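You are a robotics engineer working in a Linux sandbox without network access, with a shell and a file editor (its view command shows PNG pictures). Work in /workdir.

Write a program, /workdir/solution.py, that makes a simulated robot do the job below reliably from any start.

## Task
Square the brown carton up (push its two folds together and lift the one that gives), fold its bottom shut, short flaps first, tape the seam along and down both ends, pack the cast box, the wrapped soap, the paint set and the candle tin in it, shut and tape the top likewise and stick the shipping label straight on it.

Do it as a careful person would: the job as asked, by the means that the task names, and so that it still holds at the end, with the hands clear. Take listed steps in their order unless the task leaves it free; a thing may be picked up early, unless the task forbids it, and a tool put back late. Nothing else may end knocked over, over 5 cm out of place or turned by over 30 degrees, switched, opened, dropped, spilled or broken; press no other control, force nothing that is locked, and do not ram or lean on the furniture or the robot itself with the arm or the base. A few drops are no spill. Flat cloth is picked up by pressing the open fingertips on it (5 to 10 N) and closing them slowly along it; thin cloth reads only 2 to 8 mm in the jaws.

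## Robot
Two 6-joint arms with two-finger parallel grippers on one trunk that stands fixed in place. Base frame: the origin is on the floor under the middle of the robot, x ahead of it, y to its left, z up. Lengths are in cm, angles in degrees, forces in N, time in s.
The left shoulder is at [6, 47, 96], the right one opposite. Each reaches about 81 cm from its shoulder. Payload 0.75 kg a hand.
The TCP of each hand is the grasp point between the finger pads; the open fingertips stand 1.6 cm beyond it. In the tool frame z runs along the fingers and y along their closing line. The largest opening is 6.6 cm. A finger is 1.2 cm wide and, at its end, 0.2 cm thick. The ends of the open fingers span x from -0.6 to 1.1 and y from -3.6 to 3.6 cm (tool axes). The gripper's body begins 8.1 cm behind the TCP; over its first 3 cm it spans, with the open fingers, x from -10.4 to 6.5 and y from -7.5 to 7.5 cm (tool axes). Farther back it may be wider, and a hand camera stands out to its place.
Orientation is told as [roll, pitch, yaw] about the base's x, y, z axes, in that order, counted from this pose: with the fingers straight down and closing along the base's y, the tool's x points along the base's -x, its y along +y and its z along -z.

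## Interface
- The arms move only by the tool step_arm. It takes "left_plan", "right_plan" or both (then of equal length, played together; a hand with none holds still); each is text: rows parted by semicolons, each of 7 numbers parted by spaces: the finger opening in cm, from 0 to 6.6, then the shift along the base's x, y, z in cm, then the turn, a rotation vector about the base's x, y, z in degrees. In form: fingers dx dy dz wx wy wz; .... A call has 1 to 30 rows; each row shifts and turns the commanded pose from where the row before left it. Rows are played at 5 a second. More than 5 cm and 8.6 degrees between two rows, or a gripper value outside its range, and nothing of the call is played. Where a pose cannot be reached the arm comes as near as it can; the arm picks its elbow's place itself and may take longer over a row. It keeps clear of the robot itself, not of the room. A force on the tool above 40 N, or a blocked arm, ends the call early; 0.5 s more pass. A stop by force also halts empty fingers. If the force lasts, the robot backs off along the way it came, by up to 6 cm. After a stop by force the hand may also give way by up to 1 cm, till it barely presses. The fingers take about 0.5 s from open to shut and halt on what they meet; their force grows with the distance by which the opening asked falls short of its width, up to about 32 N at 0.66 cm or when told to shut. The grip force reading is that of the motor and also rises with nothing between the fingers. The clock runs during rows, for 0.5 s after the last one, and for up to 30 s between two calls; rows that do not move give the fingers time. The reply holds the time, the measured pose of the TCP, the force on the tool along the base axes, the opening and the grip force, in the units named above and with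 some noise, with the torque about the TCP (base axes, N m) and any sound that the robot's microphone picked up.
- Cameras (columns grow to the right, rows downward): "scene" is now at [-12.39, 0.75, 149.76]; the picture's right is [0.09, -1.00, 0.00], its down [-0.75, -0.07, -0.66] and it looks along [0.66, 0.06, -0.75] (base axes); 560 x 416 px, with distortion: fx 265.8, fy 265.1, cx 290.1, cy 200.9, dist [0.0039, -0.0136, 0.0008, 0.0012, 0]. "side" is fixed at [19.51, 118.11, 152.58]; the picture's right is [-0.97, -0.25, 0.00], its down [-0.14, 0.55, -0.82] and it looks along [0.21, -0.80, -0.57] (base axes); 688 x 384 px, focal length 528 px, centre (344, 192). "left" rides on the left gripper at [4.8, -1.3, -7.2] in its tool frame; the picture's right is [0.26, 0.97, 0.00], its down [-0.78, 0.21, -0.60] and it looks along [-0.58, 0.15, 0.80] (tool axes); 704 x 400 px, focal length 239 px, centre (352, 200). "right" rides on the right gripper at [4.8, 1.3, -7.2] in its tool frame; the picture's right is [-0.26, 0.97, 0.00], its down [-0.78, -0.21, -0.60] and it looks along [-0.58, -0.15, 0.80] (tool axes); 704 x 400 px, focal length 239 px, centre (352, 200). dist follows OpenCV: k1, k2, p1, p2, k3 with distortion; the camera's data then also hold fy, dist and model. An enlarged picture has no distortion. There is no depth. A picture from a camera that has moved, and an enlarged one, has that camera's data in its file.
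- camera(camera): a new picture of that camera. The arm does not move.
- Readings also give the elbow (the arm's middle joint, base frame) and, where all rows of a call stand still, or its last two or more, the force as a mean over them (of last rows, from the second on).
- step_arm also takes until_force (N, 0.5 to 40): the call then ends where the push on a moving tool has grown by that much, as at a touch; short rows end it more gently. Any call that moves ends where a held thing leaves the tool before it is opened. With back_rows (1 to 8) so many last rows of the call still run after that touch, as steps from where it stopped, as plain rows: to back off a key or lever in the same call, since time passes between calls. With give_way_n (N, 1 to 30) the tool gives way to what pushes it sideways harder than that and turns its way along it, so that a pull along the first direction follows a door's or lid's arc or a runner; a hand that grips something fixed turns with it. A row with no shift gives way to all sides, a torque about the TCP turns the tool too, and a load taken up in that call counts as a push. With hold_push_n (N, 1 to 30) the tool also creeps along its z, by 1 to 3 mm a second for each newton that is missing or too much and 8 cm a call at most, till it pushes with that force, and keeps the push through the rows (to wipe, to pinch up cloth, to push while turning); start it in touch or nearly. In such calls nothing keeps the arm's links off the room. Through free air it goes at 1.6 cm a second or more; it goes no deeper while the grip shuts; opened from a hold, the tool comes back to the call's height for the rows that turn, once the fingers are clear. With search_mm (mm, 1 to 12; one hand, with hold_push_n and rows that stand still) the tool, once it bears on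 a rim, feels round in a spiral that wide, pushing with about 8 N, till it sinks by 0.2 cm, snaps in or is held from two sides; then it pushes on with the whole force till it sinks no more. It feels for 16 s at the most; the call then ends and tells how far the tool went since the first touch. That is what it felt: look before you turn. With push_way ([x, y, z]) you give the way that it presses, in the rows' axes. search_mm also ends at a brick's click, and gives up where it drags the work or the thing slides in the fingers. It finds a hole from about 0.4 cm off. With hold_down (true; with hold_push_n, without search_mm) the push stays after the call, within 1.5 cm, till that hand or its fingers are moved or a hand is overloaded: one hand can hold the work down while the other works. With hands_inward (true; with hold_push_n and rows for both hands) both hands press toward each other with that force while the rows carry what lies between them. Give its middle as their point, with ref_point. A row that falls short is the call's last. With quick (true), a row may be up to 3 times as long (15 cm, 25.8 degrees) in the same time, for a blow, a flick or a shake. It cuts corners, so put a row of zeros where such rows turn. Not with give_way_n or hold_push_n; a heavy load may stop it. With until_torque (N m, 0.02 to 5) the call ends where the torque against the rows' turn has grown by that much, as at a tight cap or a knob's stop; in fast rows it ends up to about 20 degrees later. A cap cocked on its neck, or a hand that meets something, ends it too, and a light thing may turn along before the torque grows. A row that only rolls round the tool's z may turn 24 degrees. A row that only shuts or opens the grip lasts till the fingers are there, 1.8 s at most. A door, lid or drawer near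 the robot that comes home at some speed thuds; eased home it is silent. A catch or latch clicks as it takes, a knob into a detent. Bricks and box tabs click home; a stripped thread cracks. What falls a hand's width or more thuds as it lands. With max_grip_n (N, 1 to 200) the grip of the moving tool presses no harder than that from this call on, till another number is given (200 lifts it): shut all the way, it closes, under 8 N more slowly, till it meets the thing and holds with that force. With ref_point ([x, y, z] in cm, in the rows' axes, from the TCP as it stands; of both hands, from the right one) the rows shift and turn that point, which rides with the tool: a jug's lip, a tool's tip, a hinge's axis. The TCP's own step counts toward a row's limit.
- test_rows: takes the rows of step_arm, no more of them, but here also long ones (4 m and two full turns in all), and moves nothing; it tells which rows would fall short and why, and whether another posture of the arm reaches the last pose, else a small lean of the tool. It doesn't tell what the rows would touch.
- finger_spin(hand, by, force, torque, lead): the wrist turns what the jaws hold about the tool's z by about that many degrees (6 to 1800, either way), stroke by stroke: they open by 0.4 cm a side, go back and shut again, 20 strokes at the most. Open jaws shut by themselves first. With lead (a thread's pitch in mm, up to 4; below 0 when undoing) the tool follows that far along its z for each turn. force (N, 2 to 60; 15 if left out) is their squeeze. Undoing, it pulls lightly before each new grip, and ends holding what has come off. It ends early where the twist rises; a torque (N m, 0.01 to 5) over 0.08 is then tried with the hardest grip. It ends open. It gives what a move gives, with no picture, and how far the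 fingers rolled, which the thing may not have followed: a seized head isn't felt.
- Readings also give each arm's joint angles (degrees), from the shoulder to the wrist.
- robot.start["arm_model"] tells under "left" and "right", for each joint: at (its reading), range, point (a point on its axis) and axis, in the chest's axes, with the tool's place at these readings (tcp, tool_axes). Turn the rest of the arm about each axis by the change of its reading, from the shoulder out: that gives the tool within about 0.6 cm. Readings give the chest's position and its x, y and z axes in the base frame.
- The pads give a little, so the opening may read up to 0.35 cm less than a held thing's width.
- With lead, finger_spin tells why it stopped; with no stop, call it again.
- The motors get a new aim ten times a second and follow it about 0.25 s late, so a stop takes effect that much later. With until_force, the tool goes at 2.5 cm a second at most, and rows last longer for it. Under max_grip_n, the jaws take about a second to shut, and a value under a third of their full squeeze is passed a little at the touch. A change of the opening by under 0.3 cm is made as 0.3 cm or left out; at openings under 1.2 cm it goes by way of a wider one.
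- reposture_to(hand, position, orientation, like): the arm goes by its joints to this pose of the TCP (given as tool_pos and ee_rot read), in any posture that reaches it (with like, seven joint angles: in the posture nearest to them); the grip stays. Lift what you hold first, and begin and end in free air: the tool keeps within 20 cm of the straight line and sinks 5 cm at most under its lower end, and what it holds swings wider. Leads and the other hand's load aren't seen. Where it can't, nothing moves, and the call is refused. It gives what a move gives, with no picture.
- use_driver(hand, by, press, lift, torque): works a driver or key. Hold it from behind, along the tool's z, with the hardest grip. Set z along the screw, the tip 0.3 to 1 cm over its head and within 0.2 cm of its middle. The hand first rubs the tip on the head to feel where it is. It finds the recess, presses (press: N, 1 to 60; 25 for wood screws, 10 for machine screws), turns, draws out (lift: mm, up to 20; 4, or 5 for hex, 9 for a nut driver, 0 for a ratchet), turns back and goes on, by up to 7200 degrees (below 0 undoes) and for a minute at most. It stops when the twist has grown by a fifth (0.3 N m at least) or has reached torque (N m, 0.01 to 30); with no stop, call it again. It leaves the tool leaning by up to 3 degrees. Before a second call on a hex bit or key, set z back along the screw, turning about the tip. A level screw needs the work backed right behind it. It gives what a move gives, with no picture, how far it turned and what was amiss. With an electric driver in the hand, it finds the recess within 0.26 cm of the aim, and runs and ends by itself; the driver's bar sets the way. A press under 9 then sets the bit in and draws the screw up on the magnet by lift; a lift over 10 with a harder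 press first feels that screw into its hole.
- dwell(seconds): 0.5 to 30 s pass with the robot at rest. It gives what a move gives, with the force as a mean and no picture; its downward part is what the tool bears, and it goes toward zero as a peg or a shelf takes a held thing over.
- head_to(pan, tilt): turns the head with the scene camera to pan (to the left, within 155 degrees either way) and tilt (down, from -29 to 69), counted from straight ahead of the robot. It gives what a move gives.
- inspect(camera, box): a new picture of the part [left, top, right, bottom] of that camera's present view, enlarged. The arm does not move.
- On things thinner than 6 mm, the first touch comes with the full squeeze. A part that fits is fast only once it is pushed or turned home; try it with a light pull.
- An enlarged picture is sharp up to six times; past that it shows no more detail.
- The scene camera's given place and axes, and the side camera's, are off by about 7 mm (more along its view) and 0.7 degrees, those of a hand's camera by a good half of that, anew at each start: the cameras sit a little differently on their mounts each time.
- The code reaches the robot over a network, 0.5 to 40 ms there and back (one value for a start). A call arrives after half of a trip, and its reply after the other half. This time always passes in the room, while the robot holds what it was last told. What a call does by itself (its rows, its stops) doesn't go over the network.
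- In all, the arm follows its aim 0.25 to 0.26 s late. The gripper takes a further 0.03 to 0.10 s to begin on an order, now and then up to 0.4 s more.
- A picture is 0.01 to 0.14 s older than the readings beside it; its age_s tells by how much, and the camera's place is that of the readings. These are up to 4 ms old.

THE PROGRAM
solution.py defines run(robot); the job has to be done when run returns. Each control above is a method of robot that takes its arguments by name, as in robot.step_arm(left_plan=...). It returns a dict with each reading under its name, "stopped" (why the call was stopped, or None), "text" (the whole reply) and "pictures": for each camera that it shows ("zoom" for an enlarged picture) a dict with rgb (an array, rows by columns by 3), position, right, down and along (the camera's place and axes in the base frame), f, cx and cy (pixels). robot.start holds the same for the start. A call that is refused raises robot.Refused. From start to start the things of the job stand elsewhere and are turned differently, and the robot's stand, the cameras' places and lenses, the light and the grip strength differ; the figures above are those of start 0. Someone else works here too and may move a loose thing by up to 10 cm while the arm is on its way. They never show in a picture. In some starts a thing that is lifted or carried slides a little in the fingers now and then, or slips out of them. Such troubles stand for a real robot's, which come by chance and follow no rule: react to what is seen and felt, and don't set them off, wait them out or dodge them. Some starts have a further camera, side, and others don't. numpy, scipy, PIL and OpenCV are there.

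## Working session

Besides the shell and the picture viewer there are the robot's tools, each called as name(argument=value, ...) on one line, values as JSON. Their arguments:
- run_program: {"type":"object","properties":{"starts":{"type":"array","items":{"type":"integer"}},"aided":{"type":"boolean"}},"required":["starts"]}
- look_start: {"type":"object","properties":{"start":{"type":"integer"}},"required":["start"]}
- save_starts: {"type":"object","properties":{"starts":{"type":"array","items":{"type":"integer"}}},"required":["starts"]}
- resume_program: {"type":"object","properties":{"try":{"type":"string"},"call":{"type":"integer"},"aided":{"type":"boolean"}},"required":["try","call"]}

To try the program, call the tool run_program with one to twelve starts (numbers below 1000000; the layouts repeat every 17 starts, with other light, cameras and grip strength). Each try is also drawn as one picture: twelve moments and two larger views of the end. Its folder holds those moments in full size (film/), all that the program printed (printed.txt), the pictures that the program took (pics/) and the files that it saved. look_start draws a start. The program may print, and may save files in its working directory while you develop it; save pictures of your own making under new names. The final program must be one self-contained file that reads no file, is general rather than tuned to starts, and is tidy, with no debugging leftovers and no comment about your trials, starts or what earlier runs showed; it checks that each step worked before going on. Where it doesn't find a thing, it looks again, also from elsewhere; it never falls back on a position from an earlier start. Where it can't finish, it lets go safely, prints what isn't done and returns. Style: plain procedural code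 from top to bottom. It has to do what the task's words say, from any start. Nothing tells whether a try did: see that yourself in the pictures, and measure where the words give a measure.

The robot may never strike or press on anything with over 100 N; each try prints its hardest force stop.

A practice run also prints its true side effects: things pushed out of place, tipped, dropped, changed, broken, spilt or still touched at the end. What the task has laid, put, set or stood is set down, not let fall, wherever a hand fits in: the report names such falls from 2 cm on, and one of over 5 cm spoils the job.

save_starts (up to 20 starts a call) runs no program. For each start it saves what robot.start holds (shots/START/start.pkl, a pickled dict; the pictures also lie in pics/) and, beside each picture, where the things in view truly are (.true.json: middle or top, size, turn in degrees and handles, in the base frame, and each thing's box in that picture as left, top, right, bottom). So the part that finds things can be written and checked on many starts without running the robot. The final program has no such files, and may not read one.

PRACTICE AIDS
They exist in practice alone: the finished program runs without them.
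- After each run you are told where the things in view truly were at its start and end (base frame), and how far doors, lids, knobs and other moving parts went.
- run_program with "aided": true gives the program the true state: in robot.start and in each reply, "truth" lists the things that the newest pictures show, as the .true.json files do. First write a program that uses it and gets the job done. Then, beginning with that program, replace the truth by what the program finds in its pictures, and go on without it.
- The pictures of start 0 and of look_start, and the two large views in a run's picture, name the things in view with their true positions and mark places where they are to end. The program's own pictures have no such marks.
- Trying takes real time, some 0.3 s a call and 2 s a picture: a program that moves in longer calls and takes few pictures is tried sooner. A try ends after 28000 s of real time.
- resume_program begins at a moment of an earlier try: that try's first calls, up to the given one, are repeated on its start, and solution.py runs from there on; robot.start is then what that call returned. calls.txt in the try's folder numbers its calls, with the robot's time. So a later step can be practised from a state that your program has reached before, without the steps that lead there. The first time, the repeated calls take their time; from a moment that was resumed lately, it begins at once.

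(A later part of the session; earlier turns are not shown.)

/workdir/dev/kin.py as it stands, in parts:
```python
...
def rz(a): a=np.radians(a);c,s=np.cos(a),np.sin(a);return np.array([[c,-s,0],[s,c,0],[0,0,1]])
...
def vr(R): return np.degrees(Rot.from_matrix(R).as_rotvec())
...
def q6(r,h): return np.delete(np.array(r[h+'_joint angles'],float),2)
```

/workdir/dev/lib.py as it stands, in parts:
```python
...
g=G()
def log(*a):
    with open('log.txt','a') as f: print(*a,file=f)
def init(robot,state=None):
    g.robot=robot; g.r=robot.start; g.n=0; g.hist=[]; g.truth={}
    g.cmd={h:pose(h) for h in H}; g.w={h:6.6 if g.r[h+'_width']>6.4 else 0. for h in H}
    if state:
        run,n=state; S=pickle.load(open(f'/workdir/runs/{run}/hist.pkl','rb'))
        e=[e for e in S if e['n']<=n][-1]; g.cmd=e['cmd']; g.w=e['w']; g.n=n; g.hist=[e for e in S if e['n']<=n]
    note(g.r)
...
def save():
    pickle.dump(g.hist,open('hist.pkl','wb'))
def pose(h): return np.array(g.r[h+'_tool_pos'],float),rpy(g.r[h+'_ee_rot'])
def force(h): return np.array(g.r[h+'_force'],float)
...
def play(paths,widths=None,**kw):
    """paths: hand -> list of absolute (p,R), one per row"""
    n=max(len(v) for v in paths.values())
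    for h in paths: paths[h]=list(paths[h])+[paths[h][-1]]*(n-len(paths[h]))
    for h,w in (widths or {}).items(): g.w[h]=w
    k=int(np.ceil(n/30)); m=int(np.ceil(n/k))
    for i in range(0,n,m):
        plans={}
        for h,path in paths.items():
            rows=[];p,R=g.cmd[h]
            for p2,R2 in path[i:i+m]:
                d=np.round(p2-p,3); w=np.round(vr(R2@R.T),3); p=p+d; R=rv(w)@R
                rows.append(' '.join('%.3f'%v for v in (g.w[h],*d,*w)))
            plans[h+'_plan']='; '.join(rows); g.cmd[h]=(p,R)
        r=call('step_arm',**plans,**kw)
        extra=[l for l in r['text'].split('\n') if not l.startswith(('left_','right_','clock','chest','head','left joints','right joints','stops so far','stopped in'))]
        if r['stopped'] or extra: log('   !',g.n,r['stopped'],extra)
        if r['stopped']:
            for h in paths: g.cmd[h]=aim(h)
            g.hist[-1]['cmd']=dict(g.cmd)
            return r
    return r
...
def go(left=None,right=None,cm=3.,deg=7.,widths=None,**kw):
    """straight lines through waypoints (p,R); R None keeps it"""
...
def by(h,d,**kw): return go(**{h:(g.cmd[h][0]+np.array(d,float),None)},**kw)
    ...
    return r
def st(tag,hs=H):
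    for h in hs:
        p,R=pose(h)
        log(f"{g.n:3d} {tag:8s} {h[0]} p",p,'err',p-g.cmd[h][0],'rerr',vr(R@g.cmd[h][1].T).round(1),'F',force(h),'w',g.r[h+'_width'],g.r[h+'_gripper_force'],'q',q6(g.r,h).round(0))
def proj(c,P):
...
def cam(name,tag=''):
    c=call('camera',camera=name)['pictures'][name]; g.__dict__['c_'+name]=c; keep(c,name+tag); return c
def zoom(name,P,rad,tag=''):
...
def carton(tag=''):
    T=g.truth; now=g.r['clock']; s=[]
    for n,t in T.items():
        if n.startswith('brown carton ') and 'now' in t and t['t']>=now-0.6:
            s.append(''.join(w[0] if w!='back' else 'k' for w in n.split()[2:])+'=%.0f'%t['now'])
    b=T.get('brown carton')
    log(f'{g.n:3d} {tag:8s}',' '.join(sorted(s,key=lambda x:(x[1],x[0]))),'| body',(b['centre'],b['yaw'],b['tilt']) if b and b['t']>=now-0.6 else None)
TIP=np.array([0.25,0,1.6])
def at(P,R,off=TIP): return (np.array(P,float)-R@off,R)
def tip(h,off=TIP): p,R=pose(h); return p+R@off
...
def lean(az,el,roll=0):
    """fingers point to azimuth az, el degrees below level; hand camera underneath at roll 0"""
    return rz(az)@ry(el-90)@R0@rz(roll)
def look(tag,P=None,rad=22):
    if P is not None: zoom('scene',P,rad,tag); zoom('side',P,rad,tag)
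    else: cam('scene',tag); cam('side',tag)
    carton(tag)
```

View /workdir/v/a.png

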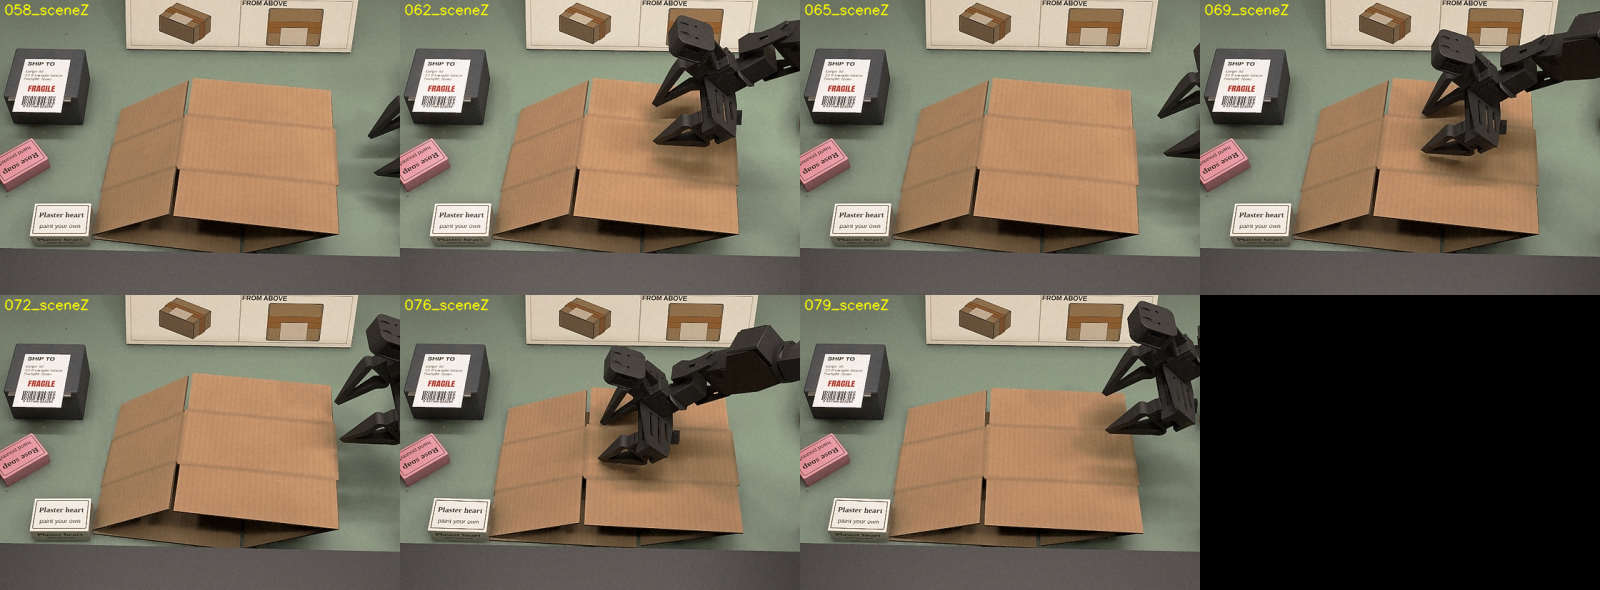

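```bash
cd /workdir; cat > solution.py <<'E'
import sys; sys.path.insert(0,'/workdir/dev')
from lib import *
def run(robot):
    init(robot,('008_start5',56))
    try: main()
    finally: save()
def main():
    C=[35.5,-3,81]
    RR=g.cmd['right'][1]
    B=np.array([35.7,-13.9,74.3])
    def arc(t,r): return at(B+r*np.array([0,-np.cos(np.radians(t)),np.sin(np.radians(t))]),RR)
    for T in (100,110,120,130,140,150):
        go(right=[arc(t,14) for t in (T-5,T)],cm=0.5); st('arc%d'%T,['right']); carton()
    zoom('scene',C,22); cam('scene')
    for T in (140,130,120,110,100,90,80,70,60):
        go(right=[arc(t,14.8) for t in (T+5,T)],cm=0.5); st('arc%d'%T,['right']); carton()
    zoom('scene',C,22); cam('scene'); carton()
    by('right',[0,-5,3],cm=0.5); carton()
    zoom('scene',C,22);
E
```

```text
(no output)
```

resume_program(try="008_start5", call=56, aided=true)

```text
start 5: the program ran to its end; ended at 70 s after 21 calls; force stops 0; side effects: none; picture: runs/009_start5/film.png
truly, at the start (base frame, cm): cast box middle [25.5, 17.5, 75.5], turned -88.0 degrees; brown carton inside top [31.3, -2.5, 81.8], turned -90.0 degrees; wrapped soap middle [36.0, 25.9, 75.3], turned 129.0 degrees; paint set middle [24.5, -37.0, 75.6], turned -88.0 degrees; candle tin middle [30.4, 36.7, 75.8], turned 179.0 degrees; shipping label middle [47.5, 23.0, 81.5], turned -90.0 degrees; label feeder middle [50.1, 23.0, 77.7], turned -90.0 degrees; brown carton left wall middle [35.5, 1.0, 74.8], turned to 2.0 degrees (shut 90.0, open 0.0); brown carton back wall middle [35.5, -17.5, 75.1], turned to 178.0 degrees (shut 90.0, open 0.0); brown carton front bottom flap middle [26.9, -2.5, 74.2], turned to 0.0 degrees (shut 90.0, open 0.0); brown carton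 left bottom flap middle [27.3, 1.0, 74.8], turned to 0.0 degrees (shut 90.0, open 0.0); brown carton back bottom flap middle [26.9, -17.5, 75.1], turned to 0.0 degrees (shut 90.0, open 0.0); brown carton front top flap middle [44.1, -2.5, 74.2], turned to 0.0 degrees (shut 90.0, open 0.0); brown carton left top flap middle [43.7, 1.0, 74.8], turned to 0.0 degrees (shut 90.0, open 0.0); brown carton back top flap middle [44.1, -17.5, 75.1], turned to 0.0 degrees (shut 90.0, open 0.0); brown carton right wall middle [35.5, -21.0, 74.4], turned to 2.0 degrees (shut 90.0, open 0.0)
truly, at the end (base frame, cm): brown carton middle [37.9, 7.7, 74.2], turned -95.0 degrees; cast box middle [25.0, 23.7, 75.5], turned -83.0 degrees; brown carton inside top [33.7, 8.0, 81.8], turned -95.0 degrees; wrapped soap middle [36.0, 25.9, 75.3], turned 129.0 degrees; paint set middle [24.5, -37.0, 75.6], turned -88.0 degrees; candle tin middle [30.4, 36.7, 75.8], turned 179.0 degrees; shipping label middle [47.8, 24.1, 81.5], turned -95.0 degrees; brown carton right wall middle [36.5, -9.3, 78.9], turned to 38.6 degrees (shut 90.0, open 0.0); red tape gun middle [42.9, -44.4, 76.9], turned 32.0 degrees; brown carton right top flap middle [44.7, -9.9, 78.9], turned to -0.0 degrees (shut 90.0, open 0.0); brown carton left wall middle [38.3, 12.9, 79.2], turned to 38.6 degrees (shut 90.0, open 0.0); brown carton left bottom flap middle [30.1, 13.5, 79.1], turned to 1.2 degrees (shut 90.0, open 0.0); brown carton right bottom flap middle [28.3, -8.5, 78.9], turned to 0.5 degrees (shut 90.0, open 0.0); label feeder middle [50.4, 23.9, 77.7], turned -95.0 degrees; brown carton back wall middle [36.9, -4.0, 83.9], turned to 141.4 degrees (shut 90.0, open 0.0); brown carton back top flap middle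 [45.5, -4.7, 83.9], turned to 0.0 degrees (shut 90.0, open 0.0)
truly, parts that move: brown carton left wall turns from 90 (shut) to 0 (open) degrees: 2 at the start, 2 to 91.2 on the way, 38.6 at the end; brown carton back wall turns from 90 (shut) to 0 (open) degrees: 178 at the start, 88.8 to 178 on the way, 141.4 at the end; brown carton front bottom flap turns from 90 (shut) to 0 (open) degrees: 0 at the start, 0 to 2.4 on the way, 1.2 at the end; brown carton left bottom flap turns from 90 (shut) to 0 (open) degrees: 0 at the start, 0 to 1.6 on the way, 1.2 at the end; brown carton back bottom flap turns from 90 (shut) to 0 (open) degrees: 0 at the start, 0 to 0 on the way, 0 at the end; brown carton front top flap turns from 90 (shut) to 0 (open) degrees: 0 at the start, -0.3 to 0.3 on the way, -0.3 at the end; brown carton left top flap turns from 90 (shut) to 0 (open) degrees: 0 at the start, 0 to 1.9 on the way, 1.6 at the end; brown carton back top flap turns from 90 (shut) to 0 (open) degrees: 0 at the start, 0 to 0 on the way, 0 at the end
```

```bash
cd /workdir; ./show 4 400 Z
```

```text
runs/009_start5
 57 arc100   r p [ 35.39 -12.86  89.23] err [-0.31 -0.48 -0.2 ] rerr [-0.2  0.4 -0.1] F [-4.4 -3.9  0.4] w 6.61 0.0 q [  35.   14.  116.   62.   40. -101.]
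 57          kbf=0 lbf=2 rbf=-0 ktf=0 ltf=0 rtf=-0 kw=111 lw=69 rw=69 | body ([36.2, 4.7, 74.2], -87.0, 0)
 58 arc110   r p [ 35.31 -10.12  89.75] err [-0.39 -0.1   0.95] rerr [ 1.1  0.3 -0.3] F [-7.  -8.2 14.1] w 6.61 0.1 q [ 38.  16. 113.  63.  38. -99.]
 58          kbf=0 lbf=2 rbf=0 ktf=0 ltf=1 rtf=-0 kw=102 lw=78 rw=78 | body ([36.3, 5.3, 74.2], -87.0, 0)
 59 arc120   r p [35.21 -7.21 90.09] err [-0.49  0.6   2.33] rerr [ 2.7  0.3 -0.5] F [-9.8 -6.4 22.9] w 6.61 0.3 q [ 41.  18. 110.  64.  36. -97.]
 59          kbf=0 lbf=2 rbf=1 ktf=0 ltf=2 rtf=-0 kw=90 lw=90 rw=90 | body ([36.3, 5.3, 74.2], -87.0, 0)
 60 arc130   r p [35.52 -6.4  86.01] err [-0.18 -0.59 -0.35] rerr [-0.5  0.6 -0.4] F [-5.3 -5.3  0.8] w 6.61 0.0 q [ 42.  24. 108.  64.  34. -98.]
 60          fbf=1 kbf=0 lbf=2 rbf=1 ftf=0 ktf=0 rtf=-0 kw=107 lw=73 rw=73 | body ([37.9, 6.5, 76.2], -95.0, 11)
 61 arc140   r p [35.56 -4.62 84.32] err [-0.14 -0.54 -0.32] rerr [-0.5  0.5 -0.4] F [-5.5 -7.9  4. ] w 6.61 0.0 q [ 44.  28. 105.  66.  32. -99.]
 61          fbf=1 kbf=0 rbf=1 ftf=0 ktf=0 rtf=-0 kw=127 lw=53 rw=53 | body ([37.9, 7.1, 78.2], -95.0, 22)
 62 arc150   r p [36.19 -4.06 82.17] err [ 0.49 -1.38 -0.47] rerr [-1.1  0.5 -1.1] F [ -7.7 -19.    6.5] w 6.61 0.0 q [  45.   32.  103.   68.   31. -101.]
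 62          fbf=1 kbf=0 rbf=1 ftf=-0 ktf=0 rtf=-0 kw=120 lw=60 rw=60 | body ([38.1, 7.9, 77.1], -94.0, 16)
 65 arc140   r p [35.55 -3.83 83.37] err [-0.15 -0.36 -1.78] rerr [-1.4  1.1 -0.3] F [ 3.2  3.6 -3.9] w 6.61 0.0 q [ 45.  30. 103.  64.  32. -96.]
 65          fbf=1 kbf=0 lbf=2 rbf=1 ftf=-0 ktf=0 rtf=-0 kw=128 lw=52 rw=52 | body ([37.9, 8.2, 77.7], -95.0, 19)
 66 arc130   r p [35.35 -5.31 85.38] err [-0.35 -0.01 -1.6 ] rerr [-1.2  1.  -0.2] F [ 5.6  5.2 -3.9] w 6.61 0.0 q [ 44.  26. 106.  62.  34. -96.]
 66          fbf=1 kbf=0 lbf=2 rbf=1 ftf=-0 ktf=0 rtf=-0 kw=129 lw=51 rw=51 | body ([37.9, 8.1, 77.4], -95.0, 17)
 67 arc120   r p [35.47 -7.34 86.97] err [-0.23  0.07 -1.49] rerr [-1.1  1.  -0.2] F [ 4.8  4.2 -2.6] w 6.61 0.2 q [ 42.  22. 108.  61.  36. -95.]
 67          fbf=1 kbf=0 lbf=2 rbf=1 ftf=-0 ktf=0 rtf=-0 kw=129 lw=51 rw=51 | body ([37.9, 8.0, 76.9], -95.0, 14)
 68 arc110   r p [35.52 -9.78 88.16] err [-0.18 -0.03 -1.39] rerr [-1.   1.2 -0.3] F [ 4.8  6.3 -3.1] w 6.61 0.0 q [ 39.  19. 112.  60.  38. -96.]
 68          fbf=1 kbf=0 lbf=2 rbf=1 ktf=0 ltf=2 rtf=-0 kw=129 lw=51 rw=51 | body ([37.9, 7.9, 76.1], -95.0, 10)
 69 arc100   r p [ 35.67 -12.19  89.  ] err [-0.03  0.05 -1.22] rerr [-0.8  1.2 -0.4] F [ 4.7  4.7 -2.7] w 6.61 0.0 q [ 36.  16. 114.  60.  40. -98.]
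 69          kbf=0 lbf=2 rbf=1 ktf=0 ltf=2 rtf=-0 kw=129 lw=51 rw=51 | body ([37.9, 7.8, 75.3], -95.0, 6)
 70 arc90    r p [ 35.6  -14.77  89.34] err [-0.1   0.04 -1.1 ] rerr [-0.8  1.  -0.1] F [ 5.6  4.1 -1.8] w 6.61 0.1 q [  32.   13.  118.   60.   42. -102.]
 70          kbf=0 lbf=1 rbf=0 ktf=0 rtf=-0 kw=141 lw=39 rw=39 | body ([37.9, 7.7, 74.2], -95.0, 0)
 71 arc80    r p [ 35.58 -17.29  89.26] err [-0.12  0.09 -0.96] rerr [-0.7  1.  -0.1] F [ 4.5  3.  -2.4] w 6.61 0.0 q [  29.   11.  121.   60.   43. -105.]
 71          kbf=0 lbf=1 rbf=0 ktf=0 rtf=-0 kw=141 lw=39 rw=39 | body ([37.9, 7.7, 74.2], -95.0, 0)
 72 arc70    r p [ 35.67 -19.78  88.74] err [-0.03  0.09 -0.81] rerr [-0.6  1.  -0.1] F [ 5.4  3.1 -2.6] w 6.61 0.1 q [  25.   11.  124.   61.   45. -110.]
 72          kbf=0 lbf=1 rbf=0 ktf=0 rtf=-0 kw=141 lw=39 rw=39 | body ([37.9, 7.7, 74.2], -95.0, 0)
 73 arc60    r p [ 35.58 -22.15  87.88] err [-0.12  0.06 -0.58] rerr [-0.4  0.9 -0.2] F [ 5.4  2.8 -2.3] w 6.61 0.0 q [  21.   10.  126.   62.   46. -115.]
 73          kbf=0 lbf=1 rbf=0 ktf=0 rtf=-0 kw=141 lw=39 rw=39 | body ([37.9, 7.7, 74.2], -95.0, 0)
 75          kbf=0 lbf=1 rbf=0 ktf=0 rtf=-0 kw=141 lw=39 rw=39 | body ([37.9, 7.7, 74.2], -95.0, 0)
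 76          lbf=1 rbf=0 ktf=0 rtf=-0 kw=141 lw=39 rw=39 | body ([37.9, 7.7, 74.2], -95.0, 0)
77 70.1 s inspect
09:45
```

View /workdir/v/a.png

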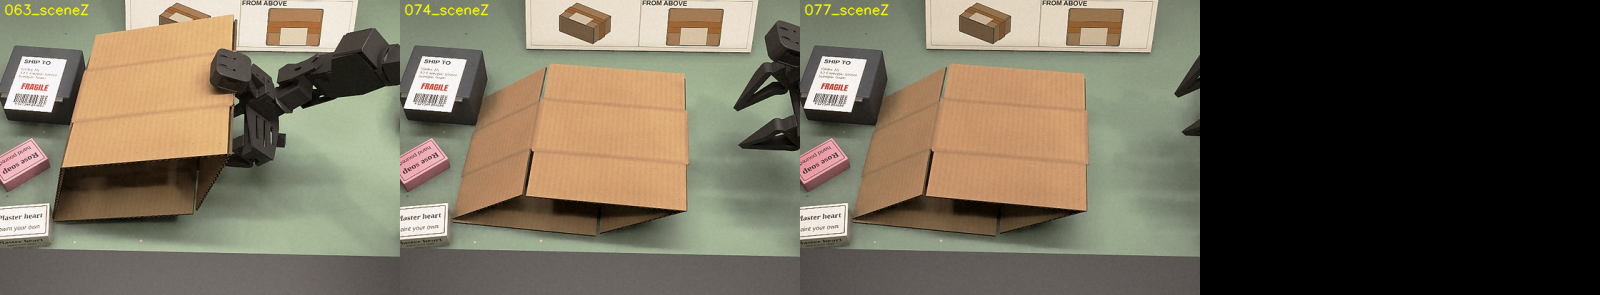

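```bash
cd /workdir; cat >> dev/lib.py <<'E'
def touch(h,d,n=4,cm=0.3,**kw):
    r=by(h,d,cm=cm,until_force=n,**kw); return bool(r['stopped'])
def settle(hs,n=1):
    for _ in range(n):
        tg={h:g.cmd[h] for h in hs}
        play({h:[(2*tg[h][0]-pose(h)[0],tg[h][1])] for h in hs})
E
cat > solution.py <<'E'
import sys; sys.path.insert(0,'/workdir/dev')
from lib import *
def run(robot):
    init(robot)
    try: main()
    finally: save()
def main():
    RL=lean(-90,39); RR=lean(90,47); X=36.4
    go(left=at([X,10.5,86],RL),right=at([X,-30.5,84],RR)); st('a')
    go(left=at([X,10.5,76],RL),right=at([X,-30.5,76],RR)); st('a')
    C=[35.5,-5,80]
    for h in H:
        touch(h,[0,0,-4],5); st('dn',[h]); log('      tip',tip(h))
    cam('scene')
    zl=tip('left')[2]; zr=tip('right')[2]
    go(left=at([X,8.0,zl-0.2],RL),right=at([X,-27.9,zr-0.1],RR),cm=0.3); st('in'); log(tip('left'),tip('right')); carton()
    B=np.array([X,-13.8,zr-0.3])
    def arc(t,r): return at(B+r*np.array([0,-np.cos(np.radians(t)),np.sin(np.radians(t))]),RR)
    t0=0
    for T in (10,20,45,70,85,90,95,100,105,110,115):
        go(right=[arc(t,13.9) for t in range(t0+5,T+1,5)],cm=0.7); st('arc%d'%T); carton(); t0=T
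        if T in (90,115): look('',C); cam('scene')
E
```

```text
(no output)
```

run_program(starts=[5], aided=true)

```text
start 5: the program ran to its end; ended at 26 s after 23 calls; force stops 0; side effects: none; picture: runs/010_start5/film.png
truly, at the start (base frame, cm): cast box middle [25.5, 17.5, 75.5], turned -88.0 degrees; brown carton inside top [31.3, -2.5, 81.8], turned -90.0 degrees; wrapped soap middle [36.0, 25.9, 75.3], turned 129.0 degrees; paint set middle [24.5, -37.0, 75.6], turned -88.0 degrees; candle tin middle [30.4, 36.7, 75.8], turned 179.0 degrees; shipping label middle [47.5, 23.0, 81.5], turned -90.0 degrees; label feeder middle [50.1, 23.0, 77.7], turned -90.0 degrees; brown carton left wall middle [35.5, 1.0, 74.8], turned to 2.0 degrees (shut 90.0, open 0.0); brown carton back wall middle [35.5, -17.5, 75.1], turned to 178.0 degrees (shut 90.0, open 0.0); brown carton front bottom flap middle [26.9, -2.5, 74.2], turned to 0.0 degrees (shut 90.0, open 0.0); brown carton left bottom flap middle [27.3, 1.0, 74.8], turned to 0.0 degrees (shut 90.0, open 0.0); brown carton back bottom flap middle [26.9, -17.5, 75.1], turned to 0.0 degrees (shut 90.0, open 0.0); brown carton front top flap middle [44.1, -2.5, 74.2], turned to 0.0 degrees (shut 90.0, open 0.0); brown carton left top flap middle [43.7, 1.0, 74.8], turned to 0.0 degrees (shut 90.0, open 0.0); brown carton back top flap middle [44.1, -17.5, 75.1], turned to 0.0 degrees (shut 90.0, open 0.0); brown carton right wall middle [35.5, -21.0, 74.4], turned to 2.0 degrees (shut 90.0, open 0.0)
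truly, at the end (base frame, cm): cast box middle [25.5, 17.5, 75.5], turned -88.0 degrees; brown carton inside top [31.3, -2.5, 81.8], turned -90.0 degrees; wrapped soap middle [36.0, 25.9, 75.3], turned 129.0 degrees; paint set middle [24.5, -37.0, 75.6], turned -88.0 degrees; candle tin middle [30.4, 36.7, 75.8], turned 179.0 degrees; shipping label middle [47.5, 23.0, 81.5], turned -90.0 degrees; brown carton left wall middle [35.5, 1.0, 74.8], turned to 2.0 degrees (shut 90.0, open 0.0); brown carton left top flap middle [43.7, 1.0, 74.8], turned to 0.0 degrees (shut 90.0, open 0.0); brown carton left bottom flap middle [27.3, 1.0, 74.8], turned to 0.0 degrees (shut 90.0, open 0.0); brown carton front top flap middle [44.1, -2.5, 74.2], turned to 0.0 degrees (shut 90.0, open 0.0); brown carton front bottom flap middle [26.9, -2.5, 74.2], turned to 0.0 degrees (shut 90.0, open 0.0); brown carton back wall middle [35.5, -17.5, 75.1], turned to 178.0 degrees (shut 90.0, open 0.0); brown carton back top flap middle [44.1, -17.5, 75.1], turned to 0.0 degrees (shut 90.0, open 0.0); brown carton right wall middle [35.5, -21.0, 74.4], turned to 2.0 degrees (shut 90.0, open 0.0); label feeder middle [50.1, 23.0, 77.7], turned -90.0 degrees; brown carton back bottom flap middle [26.9, -17.5, 75.1], turned to 0.0 degrees (shut 90.0, open 0.0)
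truly, parts that move: brown carton left wall turns from 90 (shut) to 0 (open) degrees: 2 at the start, 2 to 2 on the way, 2 at the end; brown carton back wall turns from 90 (shut) to 0 (open) degrees: 178 at the start, 178 to 178 on the way, 178 at the end; brown carton front bottom flap turns from 90 (shut) to 0 (open) degrees: 0 at the start, 0 to 0 on the way, 0 at the end; brown carton left bottom flap turns from 90 (shut) to 0 (open) degrees: 0 at the start, 0 to 0 on the way, 0 at the end; brown carton back bottom flap turns from 90 (shut) to 0 (open) degrees: 0 at the start, 0 to 0 on the way, 0 at the end; brown carton front top flap turns from 90 (shut) to 0 (open) degrees: 0 at the start, 0 to 0 on the way, 0 at the end; brown carton left top flap turns from 90 (shut) to 0 (open) degrees: 0 at the start, 0 to 0 on the way, 0 at the end; brown carton back top flap turns from 90 (shut) to 0 (open) degrees: 0 at the start, 0 to 0 on the way, 0 at the end
```

```bash
cd /workdir; ./show 4 480 Z
```

```text
runs/010_start5
  1 a        l p [36.1  11.97 87.46] err [-0.3   0.38  0.26] rerr [-0.2  0.8  0.1] F [-5.4  3.5  1.2] w 6.61 0.0 q [  33.   20.  118.   80.   42. -121.]
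  1 a        r p [ 35.93 -31.34  86.11] err [-0.47  0.07  0.77] rerr [0.5 1.3 0.9] F [-4.5  0.4  1. ] w 6.61 0.0 q [   4.   12.  130.   58.   55. -129.]
  2 a        l p [35.89 11.81 77.88] err [-0.51  0.22  0.68] rerr [-0.5  0.4 -1.3] F [-5.9  1.6  8.1] w 6.61 0.0 q [  33.   36.  117.   96.   42. -144.]
  2 a        r p [ 36.09 -31.5   78.4 ] err [-0.31 -0.09  1.06] rerr [0.7 1.4 1. ] F [-2.9  0.6  1.3] w 6.61 0.1 q [   3.   26.  130.   68.   48. -145.]
   ! 3 stopped in row 5 (left hand): the force on the tool changed by as much as was asked; the commanded pose now lies on the row's line, as far along as the tool got []
  3 dn       l p [36.01 11.52 77.43] err [0. 0. 0.] rerr [0. 0. 0.] F [ 1.4 -1.9  1.6] w 6.61 0.0 q [  33.   37.  116.   97.   43. -146.]
      tip [35.98 10.42 76.24]
   ! 4 stopped in row 6 (right hand): the force on the tool changed by as much as was asked; the commanded pose now lies on the row's line, as far along as the tool got []
  4 dn       r p [ 35.85 -31.5   77.37] err [0. 0. 0.] rerr [0. 0. 0.] F [ 0.2  0.1 -3. ] w 6.61 0.0 q [   3.   28.  130.   69.   48. -147.]
      tip [ 35.79 -30.58  76.04]
  6 in       l p [36.37  9.2  77.71] err [-0.03  0.11  0.42] rerr [-0.3 -0.2 -0.3] F [-3.3  2.5  3.3] w 6.61 0.1 q [  36.   37.  113.   98.   40. -142.]
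  6 in       r p [ 36.22 -29.    77.26] err [-0.18 -0.19 -0.02] rerr [0.  0.7 0. ] F [-2.8 -0.9 -1.1] w 6.61 0.1 q [   8.   28.  130.   74.   45. -147.]
[36.37  8.11 76.51] [ 36.2  -28.09  75.92]
  6          kbf=0 lbf=0 rbf=-0 ftf=0 ktf=0 ltf=0 rtf=-0 kw=178 lw=2 rw=2 | body None
  7 arc10    l p [36.46  9.16 77.73] err [0.06 0.07 0.44] rerr [-0.4 -0.2  0. ] F [-1.8  3.4  3.3] w 6.61 0.2 q [  36.   37.  113.   98.   40. -142.]
  7 arc10    r p [ 36.44 -28.68  79.03] err [ 0.04 -0.28 -0.46] rerr [-0.2  0.7 -0.4] F [ 1.4 -0.2 -4.5] w 6.61 0.0 q [   9.   25.  130.   71.   45. -142.]
  7          fbf=0 lbf=0 rbf=-0 ftf=0 ktf=0 ltf=0 rtf=-0 kw=178 lw=2 rw=2 | body None
  8 arc20    l p [36.48  9.14 77.73] err [0.08 0.05 0.44] rerr [-0.4 -0.2  0. ] F [-2.4  2.4  2.7] w 6.61 0.1 q [  36.   37.  113.   98.   40. -142.]
  8 arc20    r p [ 36.46 -28.08  81.39] err [ 0.06 -0.31 -0.44] rerr [-0.3  0.7 -0.4] F [ 1.4  0.8 -4.2] w 6.61 0.1 q [  10.   20.  130.   68.   46. -136.]
  8          fbf=0 lbf=0 rbf=-0 ftf=0 ktf=0 ltf=0 rtf=-0 kw=178 lw=2 rw=2 | body None
  9 arc45    l p [36.5   9.11 77.72] err [0.1  0.02 0.43] rerr [-0.4 -0.2  0. ] F [-2.3  2.3  2.6] w 6.61 0.1 q [  36.   37.  113.   98.   40. -142.]
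  9 arc45    r p [ 36.57 -24.89  86.33] err [ 0.17 -0.35 -0.58] rerr [-0.5  1.  -0.4] F [-1.3 -0.2 -3.4] w 6.61 0.2 q [  16.   13.  127.   62.   48. -121.]
  9          fbf=0 lbf=0 rbf=-0 ftf=0 ktf=0 ltf=0 rtf=-0 kw=178 lw=2 rw=2 | body None
 10 arc70    l p [36.52  9.08 77.71] err [ 0.12 -0.01  0.42] rerr [-0.4 -0.2  0. ] F [-1.7  1.2  2.7] w 6.61 0.1 q [  36.   37.  113.   98.   39. -142.]
 10 arc70    r p [ 36.48 -19.81  89.45] err [ 0.08 -0.35 -0.69] rerr [-0.6  1.  -0.1] F [-0.4 -1.1 -2.3] w 6.61 0.1 q [  24.   11.  122.   59.   46. -108.]
 10          fbf=0 kbf=0 lbf=0 ftf=0 ktf=0 ltf=0 rtf=-0 kw=178 lw=2 rw=2 | body None
 11 arc85    l p [36.53  9.07 77.7 ] err [ 0.13 -0.02  0.41] rerr [-0.4 -0.2  0. ] F [-1.6  2.2  1.9] w 6.61 0.1 q [  36.   37.  113.   98.   39. -142.]
 11 arc85    r p [ 36.74 -16.25  91.08] err [ 0.34 -0.33  0.15] rerr [ 0.  -0.4 -0. ] F [-4.  -2.5  0.5] w 6.61 0.1 q [  29.   11.  117.   58.   44. -102.]
 11          fbf=0 kbf=0 lbf=0 ftf=0 ktf=0 ltf=0 rtf=-0 kw=178 lw=2 rw=2 | body None
 12 arc90    l p [36.53  9.06 77.69] err [ 0.13 -0.03  0.4 ] rerr [-0.4 -0.2  0. ] F [-0.9  1.4  2.3] w 6.61 0.1 q [  36.   37.  113.   98.   39. -142.]
 12 arc90    r p [ 36.7  -15.01  91.25] err [ 0.3  -0.3   0.27] rerr [-0.1 -0.5  0. ] F [-3.8 -3.   0.1] w 6.61 0.0 q [  31.   12.  116.   58.   43. -100.]
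 12          fbf=0 kbf=0 lbf=0 ftf=0 ktf=0 ltf=0 rtf=-0 kw=178 lw=2 rw=2 | body None
 14          fbf=0 kbf=0 lbf=0 ftf=0 ktf=0 ltf=0 rtf=-0 kw=178 lw=2 rw=2 | body ([35.5, -2.5, 74.2], -90.0, 0)
 16 arc95    l p [36.53  9.06 77.68] err [ 0.13 -0.03  0.39] rerr [-0.3 -0.2  0. ] F [-1.   1.9  1.8] w 6.61 0.1 q [  36.   37.  113.   98.   39. -142.]
 16 arc95    r p [ 36.77 -13.9   91.16] err [ 0.37 -0.4   0.23] rerr [-0.1 -0.5 -0.1] F [-5.  -4.   0.8] w 6.61 0.1 q [ 32.  13. 114.  58.  42. -99.]
 16          fbf=0 kbf=0 lbf=0 ftf=0 ktf=0 ltf=0 rtf=-0 kw=178 lw=2 rw=2 | body None
 17 arc100   l p [36.53  9.05 77.68] err [ 0.13 -0.04  0.39] rerr [-0.3 -0.2  0. ] F [-1.6  1.1  1.5] w 6.61 0.0 q [  36.   37.  113.   98.   39. -142.]
 17 arc100   r p [ 36.69 -12.66  91.03] err [ 0.29 -0.36  0.26] rerr [-0.1 -0.5 -0.1] F [-4.4 -3.6 -0.2] w 6.61 0.1 q [ 34.  14. 113.  58.  41. -97.]
 17          fbf=0 kbf=0 lbf=0 ftf=0 ktf=0 ltf=0 kw=178 lw=2 rw=2 | body None
 18 arc105   l p [36.53  9.05 77.67] err [ 0.13 -0.04  0.38] rerr [-0.3 -0.2  0. ] F [-0.9  2.2  2.4] w 6.61 0.0 q [  36.   37.  113.   98.   39. -142.]
 18 arc105   r p [ 36.71 -11.54  90.58] err [ 0.31 -0.43  0.07] rerr [-0.3 -0.6  0.2] F [-4.4 -3.6  0.8] w 6.61 0.1 q [ 36.  15. 112.  58.  40. -96.]
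 18          fbf=0 kbf=0 lbf=0 ftf=0 ktf=0 ltf=0 kw=178 lw=2 rw=2 | body None
 19 arc110   l p [36.53  9.05 77.66] err [ 0.13 -0.04  0.37] rerr [-0.3 -0.2  0. ] F [-1.2  1.4  1.7] w 6.61 0.0 q [  36.   37.  113.   98.   39. -142.]
 19 arc110   r p [ 36.6  -10.42  90.33] err [ 0.2  -0.47  0.19] rerr [-0.4 -0.7  0.1] F [-4.4 -3.9  1. ] w 6.61 0.0 q [ 37.  16. 110.  58.  39. -95.]
 19          fbf=0 kbf=0 lbf=0 ftf=0 ktf=0 ltf=0 kw=178 lw=2 rw=2 | body None
 20 arc115   l p [36.54  9.07 77.64] err [ 0.14 -0.02  0.35] rerr [-0.3 -0.2  0. ] F [-0.7  0.9  2.2] w 6.61 0.1 q [  36.   37.  113.   98.   39. -142.]
 20 arc115   r p [36.66 -9.2  89.95] err [ 0.26 -0.37  0.27] rerr [-0.3 -0.7  0.2] F [-4.  -4.2  2.3] w 6.61 0.1 q [ 38.  18. 109.  58.  38. -94.]
 20          fbf=0 kbf=0 lbf=0 ftf=0 ktf=0 ltf=0 kw=178 lw=2 rw=2 | body None
 22          fbf=0 kbf=0 lbf=0 ftf=0 ktf=0 ltf=0 kw=178 lw=2 rw=2 | body ([35.5, -2.5, 74.2], -90.0, 0)
23 25.9 s camera
09:47
```

View /workdir/v/a.png

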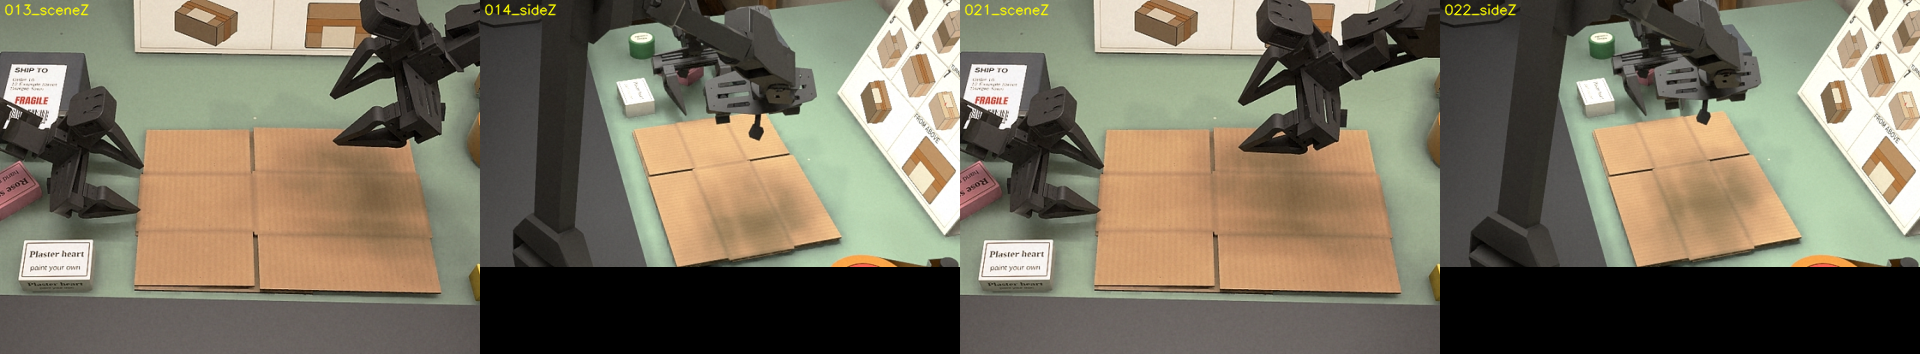

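```bash
cd /workdir; python3 - <<'E'
s=open('solution.py').read()
s=s.replace("lean(-90,39)","lean(-90,45)").replace("touch(h,[0,0,-4],5)","touch(h,[0,0,-4],14)")
s=s.replace("(10,20,45,70,85,90,95,100,105,110,115)","(20,70,85,90,95,100,105,115)").replace("st('arc%d'%T); carton()","st('arc%d'%T,H if T>85 else ['right']); carton()")
open('solution.py','w').write(s)
s=open('dev/lib.py').read()
s=s.replace("if r['stopped'] or extra: log('   !',g.n,r['stopped'],extra)","if r['stopped'] or extra: log('   !',g.n,(r['stopped'] or '')[:95],extra or '')")
s=s.replace("""'rerr',vr(R@g.cmd[h][1].T).round(1),'F',force(h),'w',g.r[h+'_width'],g.r[h+'_gripper_force'],'q',q6(g.r,h).round(0))""","""'F',force(h).round(0),'w',g.r[h+'_width'],*(['rerr',vr(R@g.cmd[h][1].T).round(1),'T',np.array(g.r[h+'_torque']),'q',q6(g.r,h).round(0)] if full else []))""")
s=s.replace("def st(tag,hs=H):","def st(tag,hs=H,full=False):").replace('{h[0]} p",p,','{h[0]} tip",(p+R@TIP).round(1),').replace("p-g.cmd[h][0],'F'","(p-g.cmd[h][0]).round(1),'F'")
open('dev/lib.py','w').write(s)
E
```

```text
(no output)
```

run_program(starts=[5], aided=true)

```text
start 5: the program ran to its end; ended at 26 s after 20 calls; force stops 0; side effects: none; picture: runs/011_start5/film.png
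truly, at the start (base frame, cm): cast box middle [25.5, 17.5, 75.5], turned -88.0 degrees; brown carton inside top [31.3, -2.5, 81.8], turned -90.0 degrees; wrapped soap middle [36.0, 25.9, 75.3], turned 129.0 degrees; paint set middle [24.5, -37.0, 75.6], turned -88.0 degrees; candle tin middle [30.4, 36.7, 75.8], turned 179.0 degrees; shipping label middle [47.5, 23.0, 81.5], turned -90.0 degrees; label feeder middle [50.1, 23.0, 77.7], turned -90.0 degrees; brown carton left wall middle [35.5, 1.0, 74.8], turned to 2.0 degrees (shut 90.0, open 0.0); brown carton back wall middle [35.5, -17.5, 75.1], turned to 178.0 degrees (shut 90.0, open 0.0); brown carton front bottom flap middle [26.9, -2.5, 74.2], turned to 0.0 degrees (shut 90.0, open 0.0); brown carton left bottom flap middle [27.3, 1.0, 74.8], turned to 0.0 degrees (shut 90.0, open 0.0); brown carton back bottom flap middle [26.9, -17.5, 75.1], turned to 0.0 degrees (shut 90.0, open 0.0); brown carton front top flap middle [44.1, -2.5, 74.2], turned to 0.0 degrees (shut 90.0, open 0.0); brown carton left top flap middle [43.7, 1.0, 74.8], turned to 0.0 degrees (shut 90.0, open 0.0); brown carton back top flap middle [44.1, -17.5, 75.1], turned to 0.0 degrees (shut 90.0, open 0.0); brown carton right wall middle [35.5, -21.0, 74.4], turned to 2.0 degrees (shut 90.0, open 0.0)
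truly, at the end (base frame, cm): cast box middle [25.5, 17.5, 75.5], turned -88.0 degrees; brown carton inside top [31.4, -1.9, 81.8], turned -91.0 degrees; wrapped soap middle [36.0, 25.9, 75.3], turned 129.0 degrees; paint set middle [24.5, -37.0, 75.6], turned -88.0 degrees; candle tin middle [30.4, 36.7, 75.8], turned 179.0 degrees; shipping label middle [47.5, 23.0, 81.5], turned -90.0 degrees; brown carton left wall middle [35.7, 1.5, 74.8], turned to 2.0 degrees (shut 90.0, open 0.0); brown carton left top flap middle [44.0, 1.4, 74.8], turned to 0.0 degrees (shut 90.0, open 0.0); brown carton left bottom flap middle [27.5, 1.7, 74.8], turned to 0.0 degrees (shut 90.0, open 0.0); brown carton front top flap middle [44.3, -2.1, 74.2], turned to 0.0 degrees (shut 90.0, open 0.0); brown carton front bottom flap middle [27.0, -1.8, 74.2], turned to 0.0 degrees (shut 90.0, open 0.0); brown carton back wall middle [35.4, -16.9, 75.1], turned to 178.0 degrees (shut 90.0, open 0.0); brown carton back top flap middle [44.0, -17.1, 75.1], turned to 0.0 degrees (shut 90.0, open 0.0); brown carton right wall middle [35.3, -20.5, 74.4], turned to 2.0 degrees (shut 90.0, open 0.0); brown carton back bottom flap middle [26.7, -16.8, 75.1], turned to 0.0 degrees (shut 90.0, open 0.0); brown carton right top flap middle [43.5, -20.6, 74.4], turned to -0.0 degrees (shut 90.0, open 0.0)
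truly, parts that move: brown carton left wall turns from 90 (shut) to 0 (open) degrees: 2 at the start, 2 to 2 on the way, 2 at the end; brown carton back wall turns from 90 (shut) to 0 (open) degrees: 178 at the start, 178 to 178 on the way, 178 at the end; brown carton front bottom flap turns from 90 (shut) to 0 (open) degrees: 0 at the start, 0 to 0 on the way, 0 at the end; brown carton left bottom flap turns from 90 (shut) to 0 (open) degrees: 0 at the start, 0 to 0 on the way, 0 at the end; brown carton back bottom flap turns from 90 (shut) to 0 (open) degrees: 0 at the start, 0 to 0 on the way, 0 at the end; brown carton front top flap turns from 90 (shut) to 0 (open) degrees: 0 at the start, 0 to 0 on the way, 0 at the end; brown carton left top flap turns from 90 (shut) to 0 (open) degrees: 0 at the start, 0 to 0 on the way, 0 at the end; brown carton back top flap turns from 90 (shut) to 0 (open) degrees: 0 at the start, 0 to 0 on the way, 0 at the end
```

```bash
cd /workdir; ./show 4 480 Z
```

```text
runs/011_start5
  1 a        l tip [36.1 10.9 86.3] err [-0.2  0.4  0.3] F [-6.  4.  1.] w 6.61
  1 a        r tip [ 35.9 -30.4  84.8] err [-0.4  0.1  0.8] F [-4.  0.  1.] w 6.61
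  2 a        l tip [36.1 10.6 76.7] err [-0.3  0.1  0.7] F [-1.  1.  3.] w 6.61
  2 a        r tip [ 36.  -30.6  77. ] err [-0.4 -0.1  1. ] F [-4.  1.  1.] w 6.61
   ! 3 stopped in row 8 (left hand): the force on the tool changed by as much as was asked; the comman 
  3 dn       l tip [36.  10.6 75.2] err [0. 0. 0.] F [-1.  0.  5.] w 6.61
      tip [35.98 10.65 75.24]
   ! 4 stopped in row 13 (right hand): the force on the tool changed by as much as was asked; the comm 
  4 dn       r tip [ 35.9 -30.5  74.6] err [0. 0. 0.] F [-2.  0.  4.] w 6.61
      tip [ 35.87 -30.53  74.63]
  6 in       l tip [36.3  8.1 75.6] err [-0.1  0.1  0.5] F [-5.  3.  3.] w 6.61
  6 in       r tip [ 36.4 -28.1  74.7] err [ 0.  -0.2  0.1] F [-3. -1.  2.] w 6.61
[36.25  8.06 75.6 ] [ 36.4  -28.13  74.66]
  6          fbf=0 lbf=0 rbf=-0 ftf=0 ktf=0 ltf=0 rtf=-0 kw=178 lw=2 rw=2 | body None
  7 arc20    r tip [ 36.5 -27.2  78.3] err [ 0.1 -0.3 -0.8] F [ 4.  0. -4.] w 6.61
  7          fbf=0 lbf=0 rbf=-0 ftf=0 ktf=0 ltf=0 rtf=-0 kw=178 lw=2 rw=2 | body None
  8 arc70    r tip [ 36.2 -18.9  86.1] err [-0.2 -0.4 -1.3] F [-0. -1. -3.] w 6.61
  8          fbf=0 lbf=0 rbf=-0 ftf=0 ktf=0 ltf=0 rtf=-0 kw=178 lw=2 rw=2 | body None
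  9 arc85    r tip [ 36.4 -15.5  87.8] err [ 0.1 -0.4 -0.4] F [-5. -3.  0.] w 6.61
  9          fbf=0 kbf=0 lbf=0 ftf=0 ktf=0 ltf=0 rtf=-0 kw=178 lw=2 rw=2 | body None
 10 arc90    l tip [36.4  7.9 75.6] err [-0.  -0.1  0.5] F [-2.  3.  2.] w 6.61
 10 arc90    r tip [ 36.4 -14.3  88. ] err [ 0.  -0.4 -0.2] F [-5. -3.  0.] w 6.61
 10          fbf=0 kbf=0 lbf=0 ftf=0 ktf=0 ltf=0 rtf=-0 kw=178 lw=2 rw=2 | body None
 12          fbf=0 kbf=0 lbf=0 ftf=0 ktf=0 ltf=0 rtf=-0 kw=178 lw=2 rw=2 | body ([35.7, -2.0, 74.2], -91.0, 0)
 14 arc95    l tip [36.4  7.9 75.6] err [-0.  -0.1  0.5] F [-2.  2.  2.] w 6.61
 14 arc95    r tip [ 36.4 -13.1  87.9] err [ 0.  -0.5 -0.2] F [-3. -4.  1.] w 6.61
 14          fbf=0 kbf=0 lbf=0 ftf=0 ktf=0 ltf=0 rtf=-0 kw=178 lw=2 rw=2 | body None
 15 arc100   l tip [36.4  7.9 75.6] err [-0.  -0.1  0.5] F [-2.  2.  1.] w 6.61
 15 arc100   r tip [ 36.5 -11.8  87.9] err [ 0.1 -0.4 -0.1] F [-4. -3.  1.] w 6.61
 15          fbf=0 kbf=0 lbf=0 ftf=0 ktf=0 ltf=0 rtf=-0 kw=178 lw=2 rw=2 | body None
 16 arc105   l tip [36.4  7.9 75.6] err [-0.  -0.1  0.5] F [-2.  2.  2.] w 6.61
 16 arc105   r tip [ 36.5 -10.8  87.6] err [ 0.1 -0.5 -0.2] F [-5. -4.  1.] w 6.61
 16          fbf=0 kbf=0 lbf=0 ftf=0 ktf=0 ltf=0 rtf=-0 kw=178 lw=2 rw=2 | body None
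 17 arc115   l tip [36.4  7.9 75.6] err [ 0.  -0.1  0.5] F [-2.  1.  2.] w 6.61
 17 arc115   r tip [36.4 -8.4 86.6] err [ 0.  -0.5 -0.4] F [-4. -4.  2.] w 6.61
 17          fbf=0 kbf=0 lbf=0 ftf=0 ktf=0 ltf=0 rtf=-0 kw=178 lw=2 rw=2 | body None
 19          fbf=0 kbf=0 lbf=0 ftf=0 ktf=0 ltf=0 rtf=-0 kw=178 lw=2 rw=2 | body ([35.7, -2.0, 74.2], -91.0, 0)
20 26.0 s camera
09:49
```

View /workdir/v/a.png

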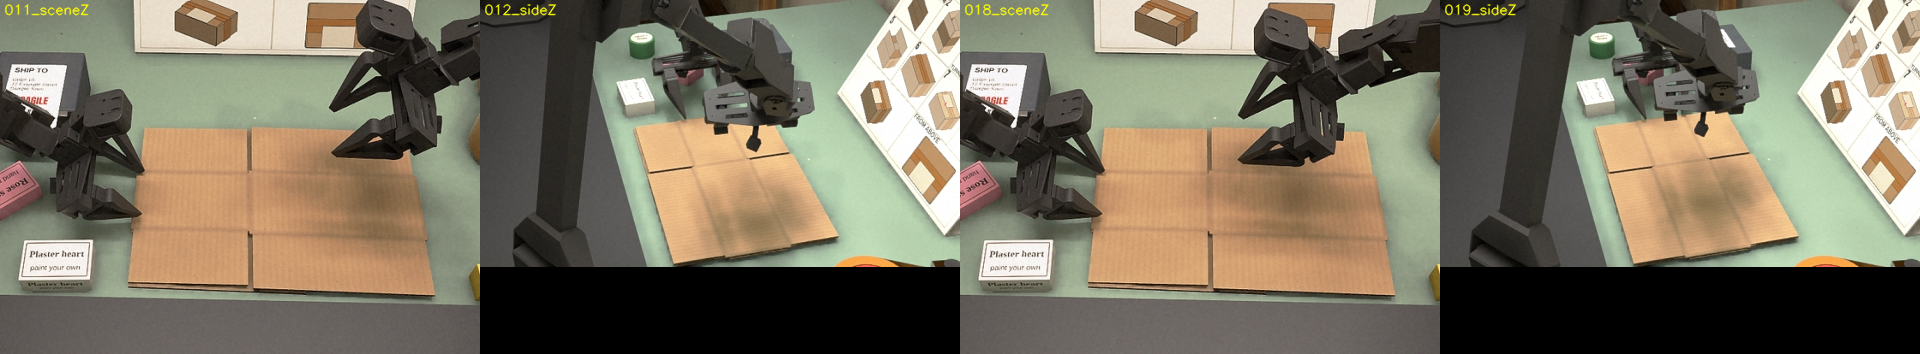

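```bash
cd /workdir; cat >> dev/lib.py <<'E'
def frame0():
    t=g.truth['brown carton inside']; a=t['yaw']+90; Rc=rz(a); c=np.array(t['top'],float)+Rc@[4.2,0,0]; c[2]=74
    return c,a,Rc
E
cat > solution.py <<'E'
import sys; sys.path.insert(0,'/workdir/dev')
from lib import *
def run(robot):
    init(robot)
    try: main()
    finally: save()
def main():
    c,a,Rc=frame0(); W=lambda x,y,z: c+Rc@[x,y,z]
    RL=lean(a-90,39); RR=lean(a+90,47); X=0.6
    go(left=at(W(X,13,12),RL),right=at(W(X,-28,12),RR))
    go(left=at(W(X,13,2),RL),right=at(W(X,-28,2),RR)); st('a')
    C=W(0,-3,6)
    for h in H:
        touch(h,[0,0,-4],14); st('dn',[h])
    cam('scene')
    zl=tip('left')[2]-74; zr=tip('right')[2]-74
    go(left=at(W(X,10.4,zl-0.4),RL),right=at(W(X,-25.1,zr-0.3),RR),cm=0.3); st('in'); carton()
    def arc(t,r): return at(W(X,-11.3-r*np.cos(np.radians(t)),zr-0.3+r*np.sin(np.radians(t))),RR)
    t0=0
    for T in (20,70,85,90,95,100,105,115):
        go(right=[arc(t,13.7) for t in range(t0+5,T+1,5)],cm=0.7); st('arc%d'%T,H if T>85 else ['right']); carton(); t0=T
        if T in (90,115): look('',C); cam('scene')
E
```

```text
(no output)
```

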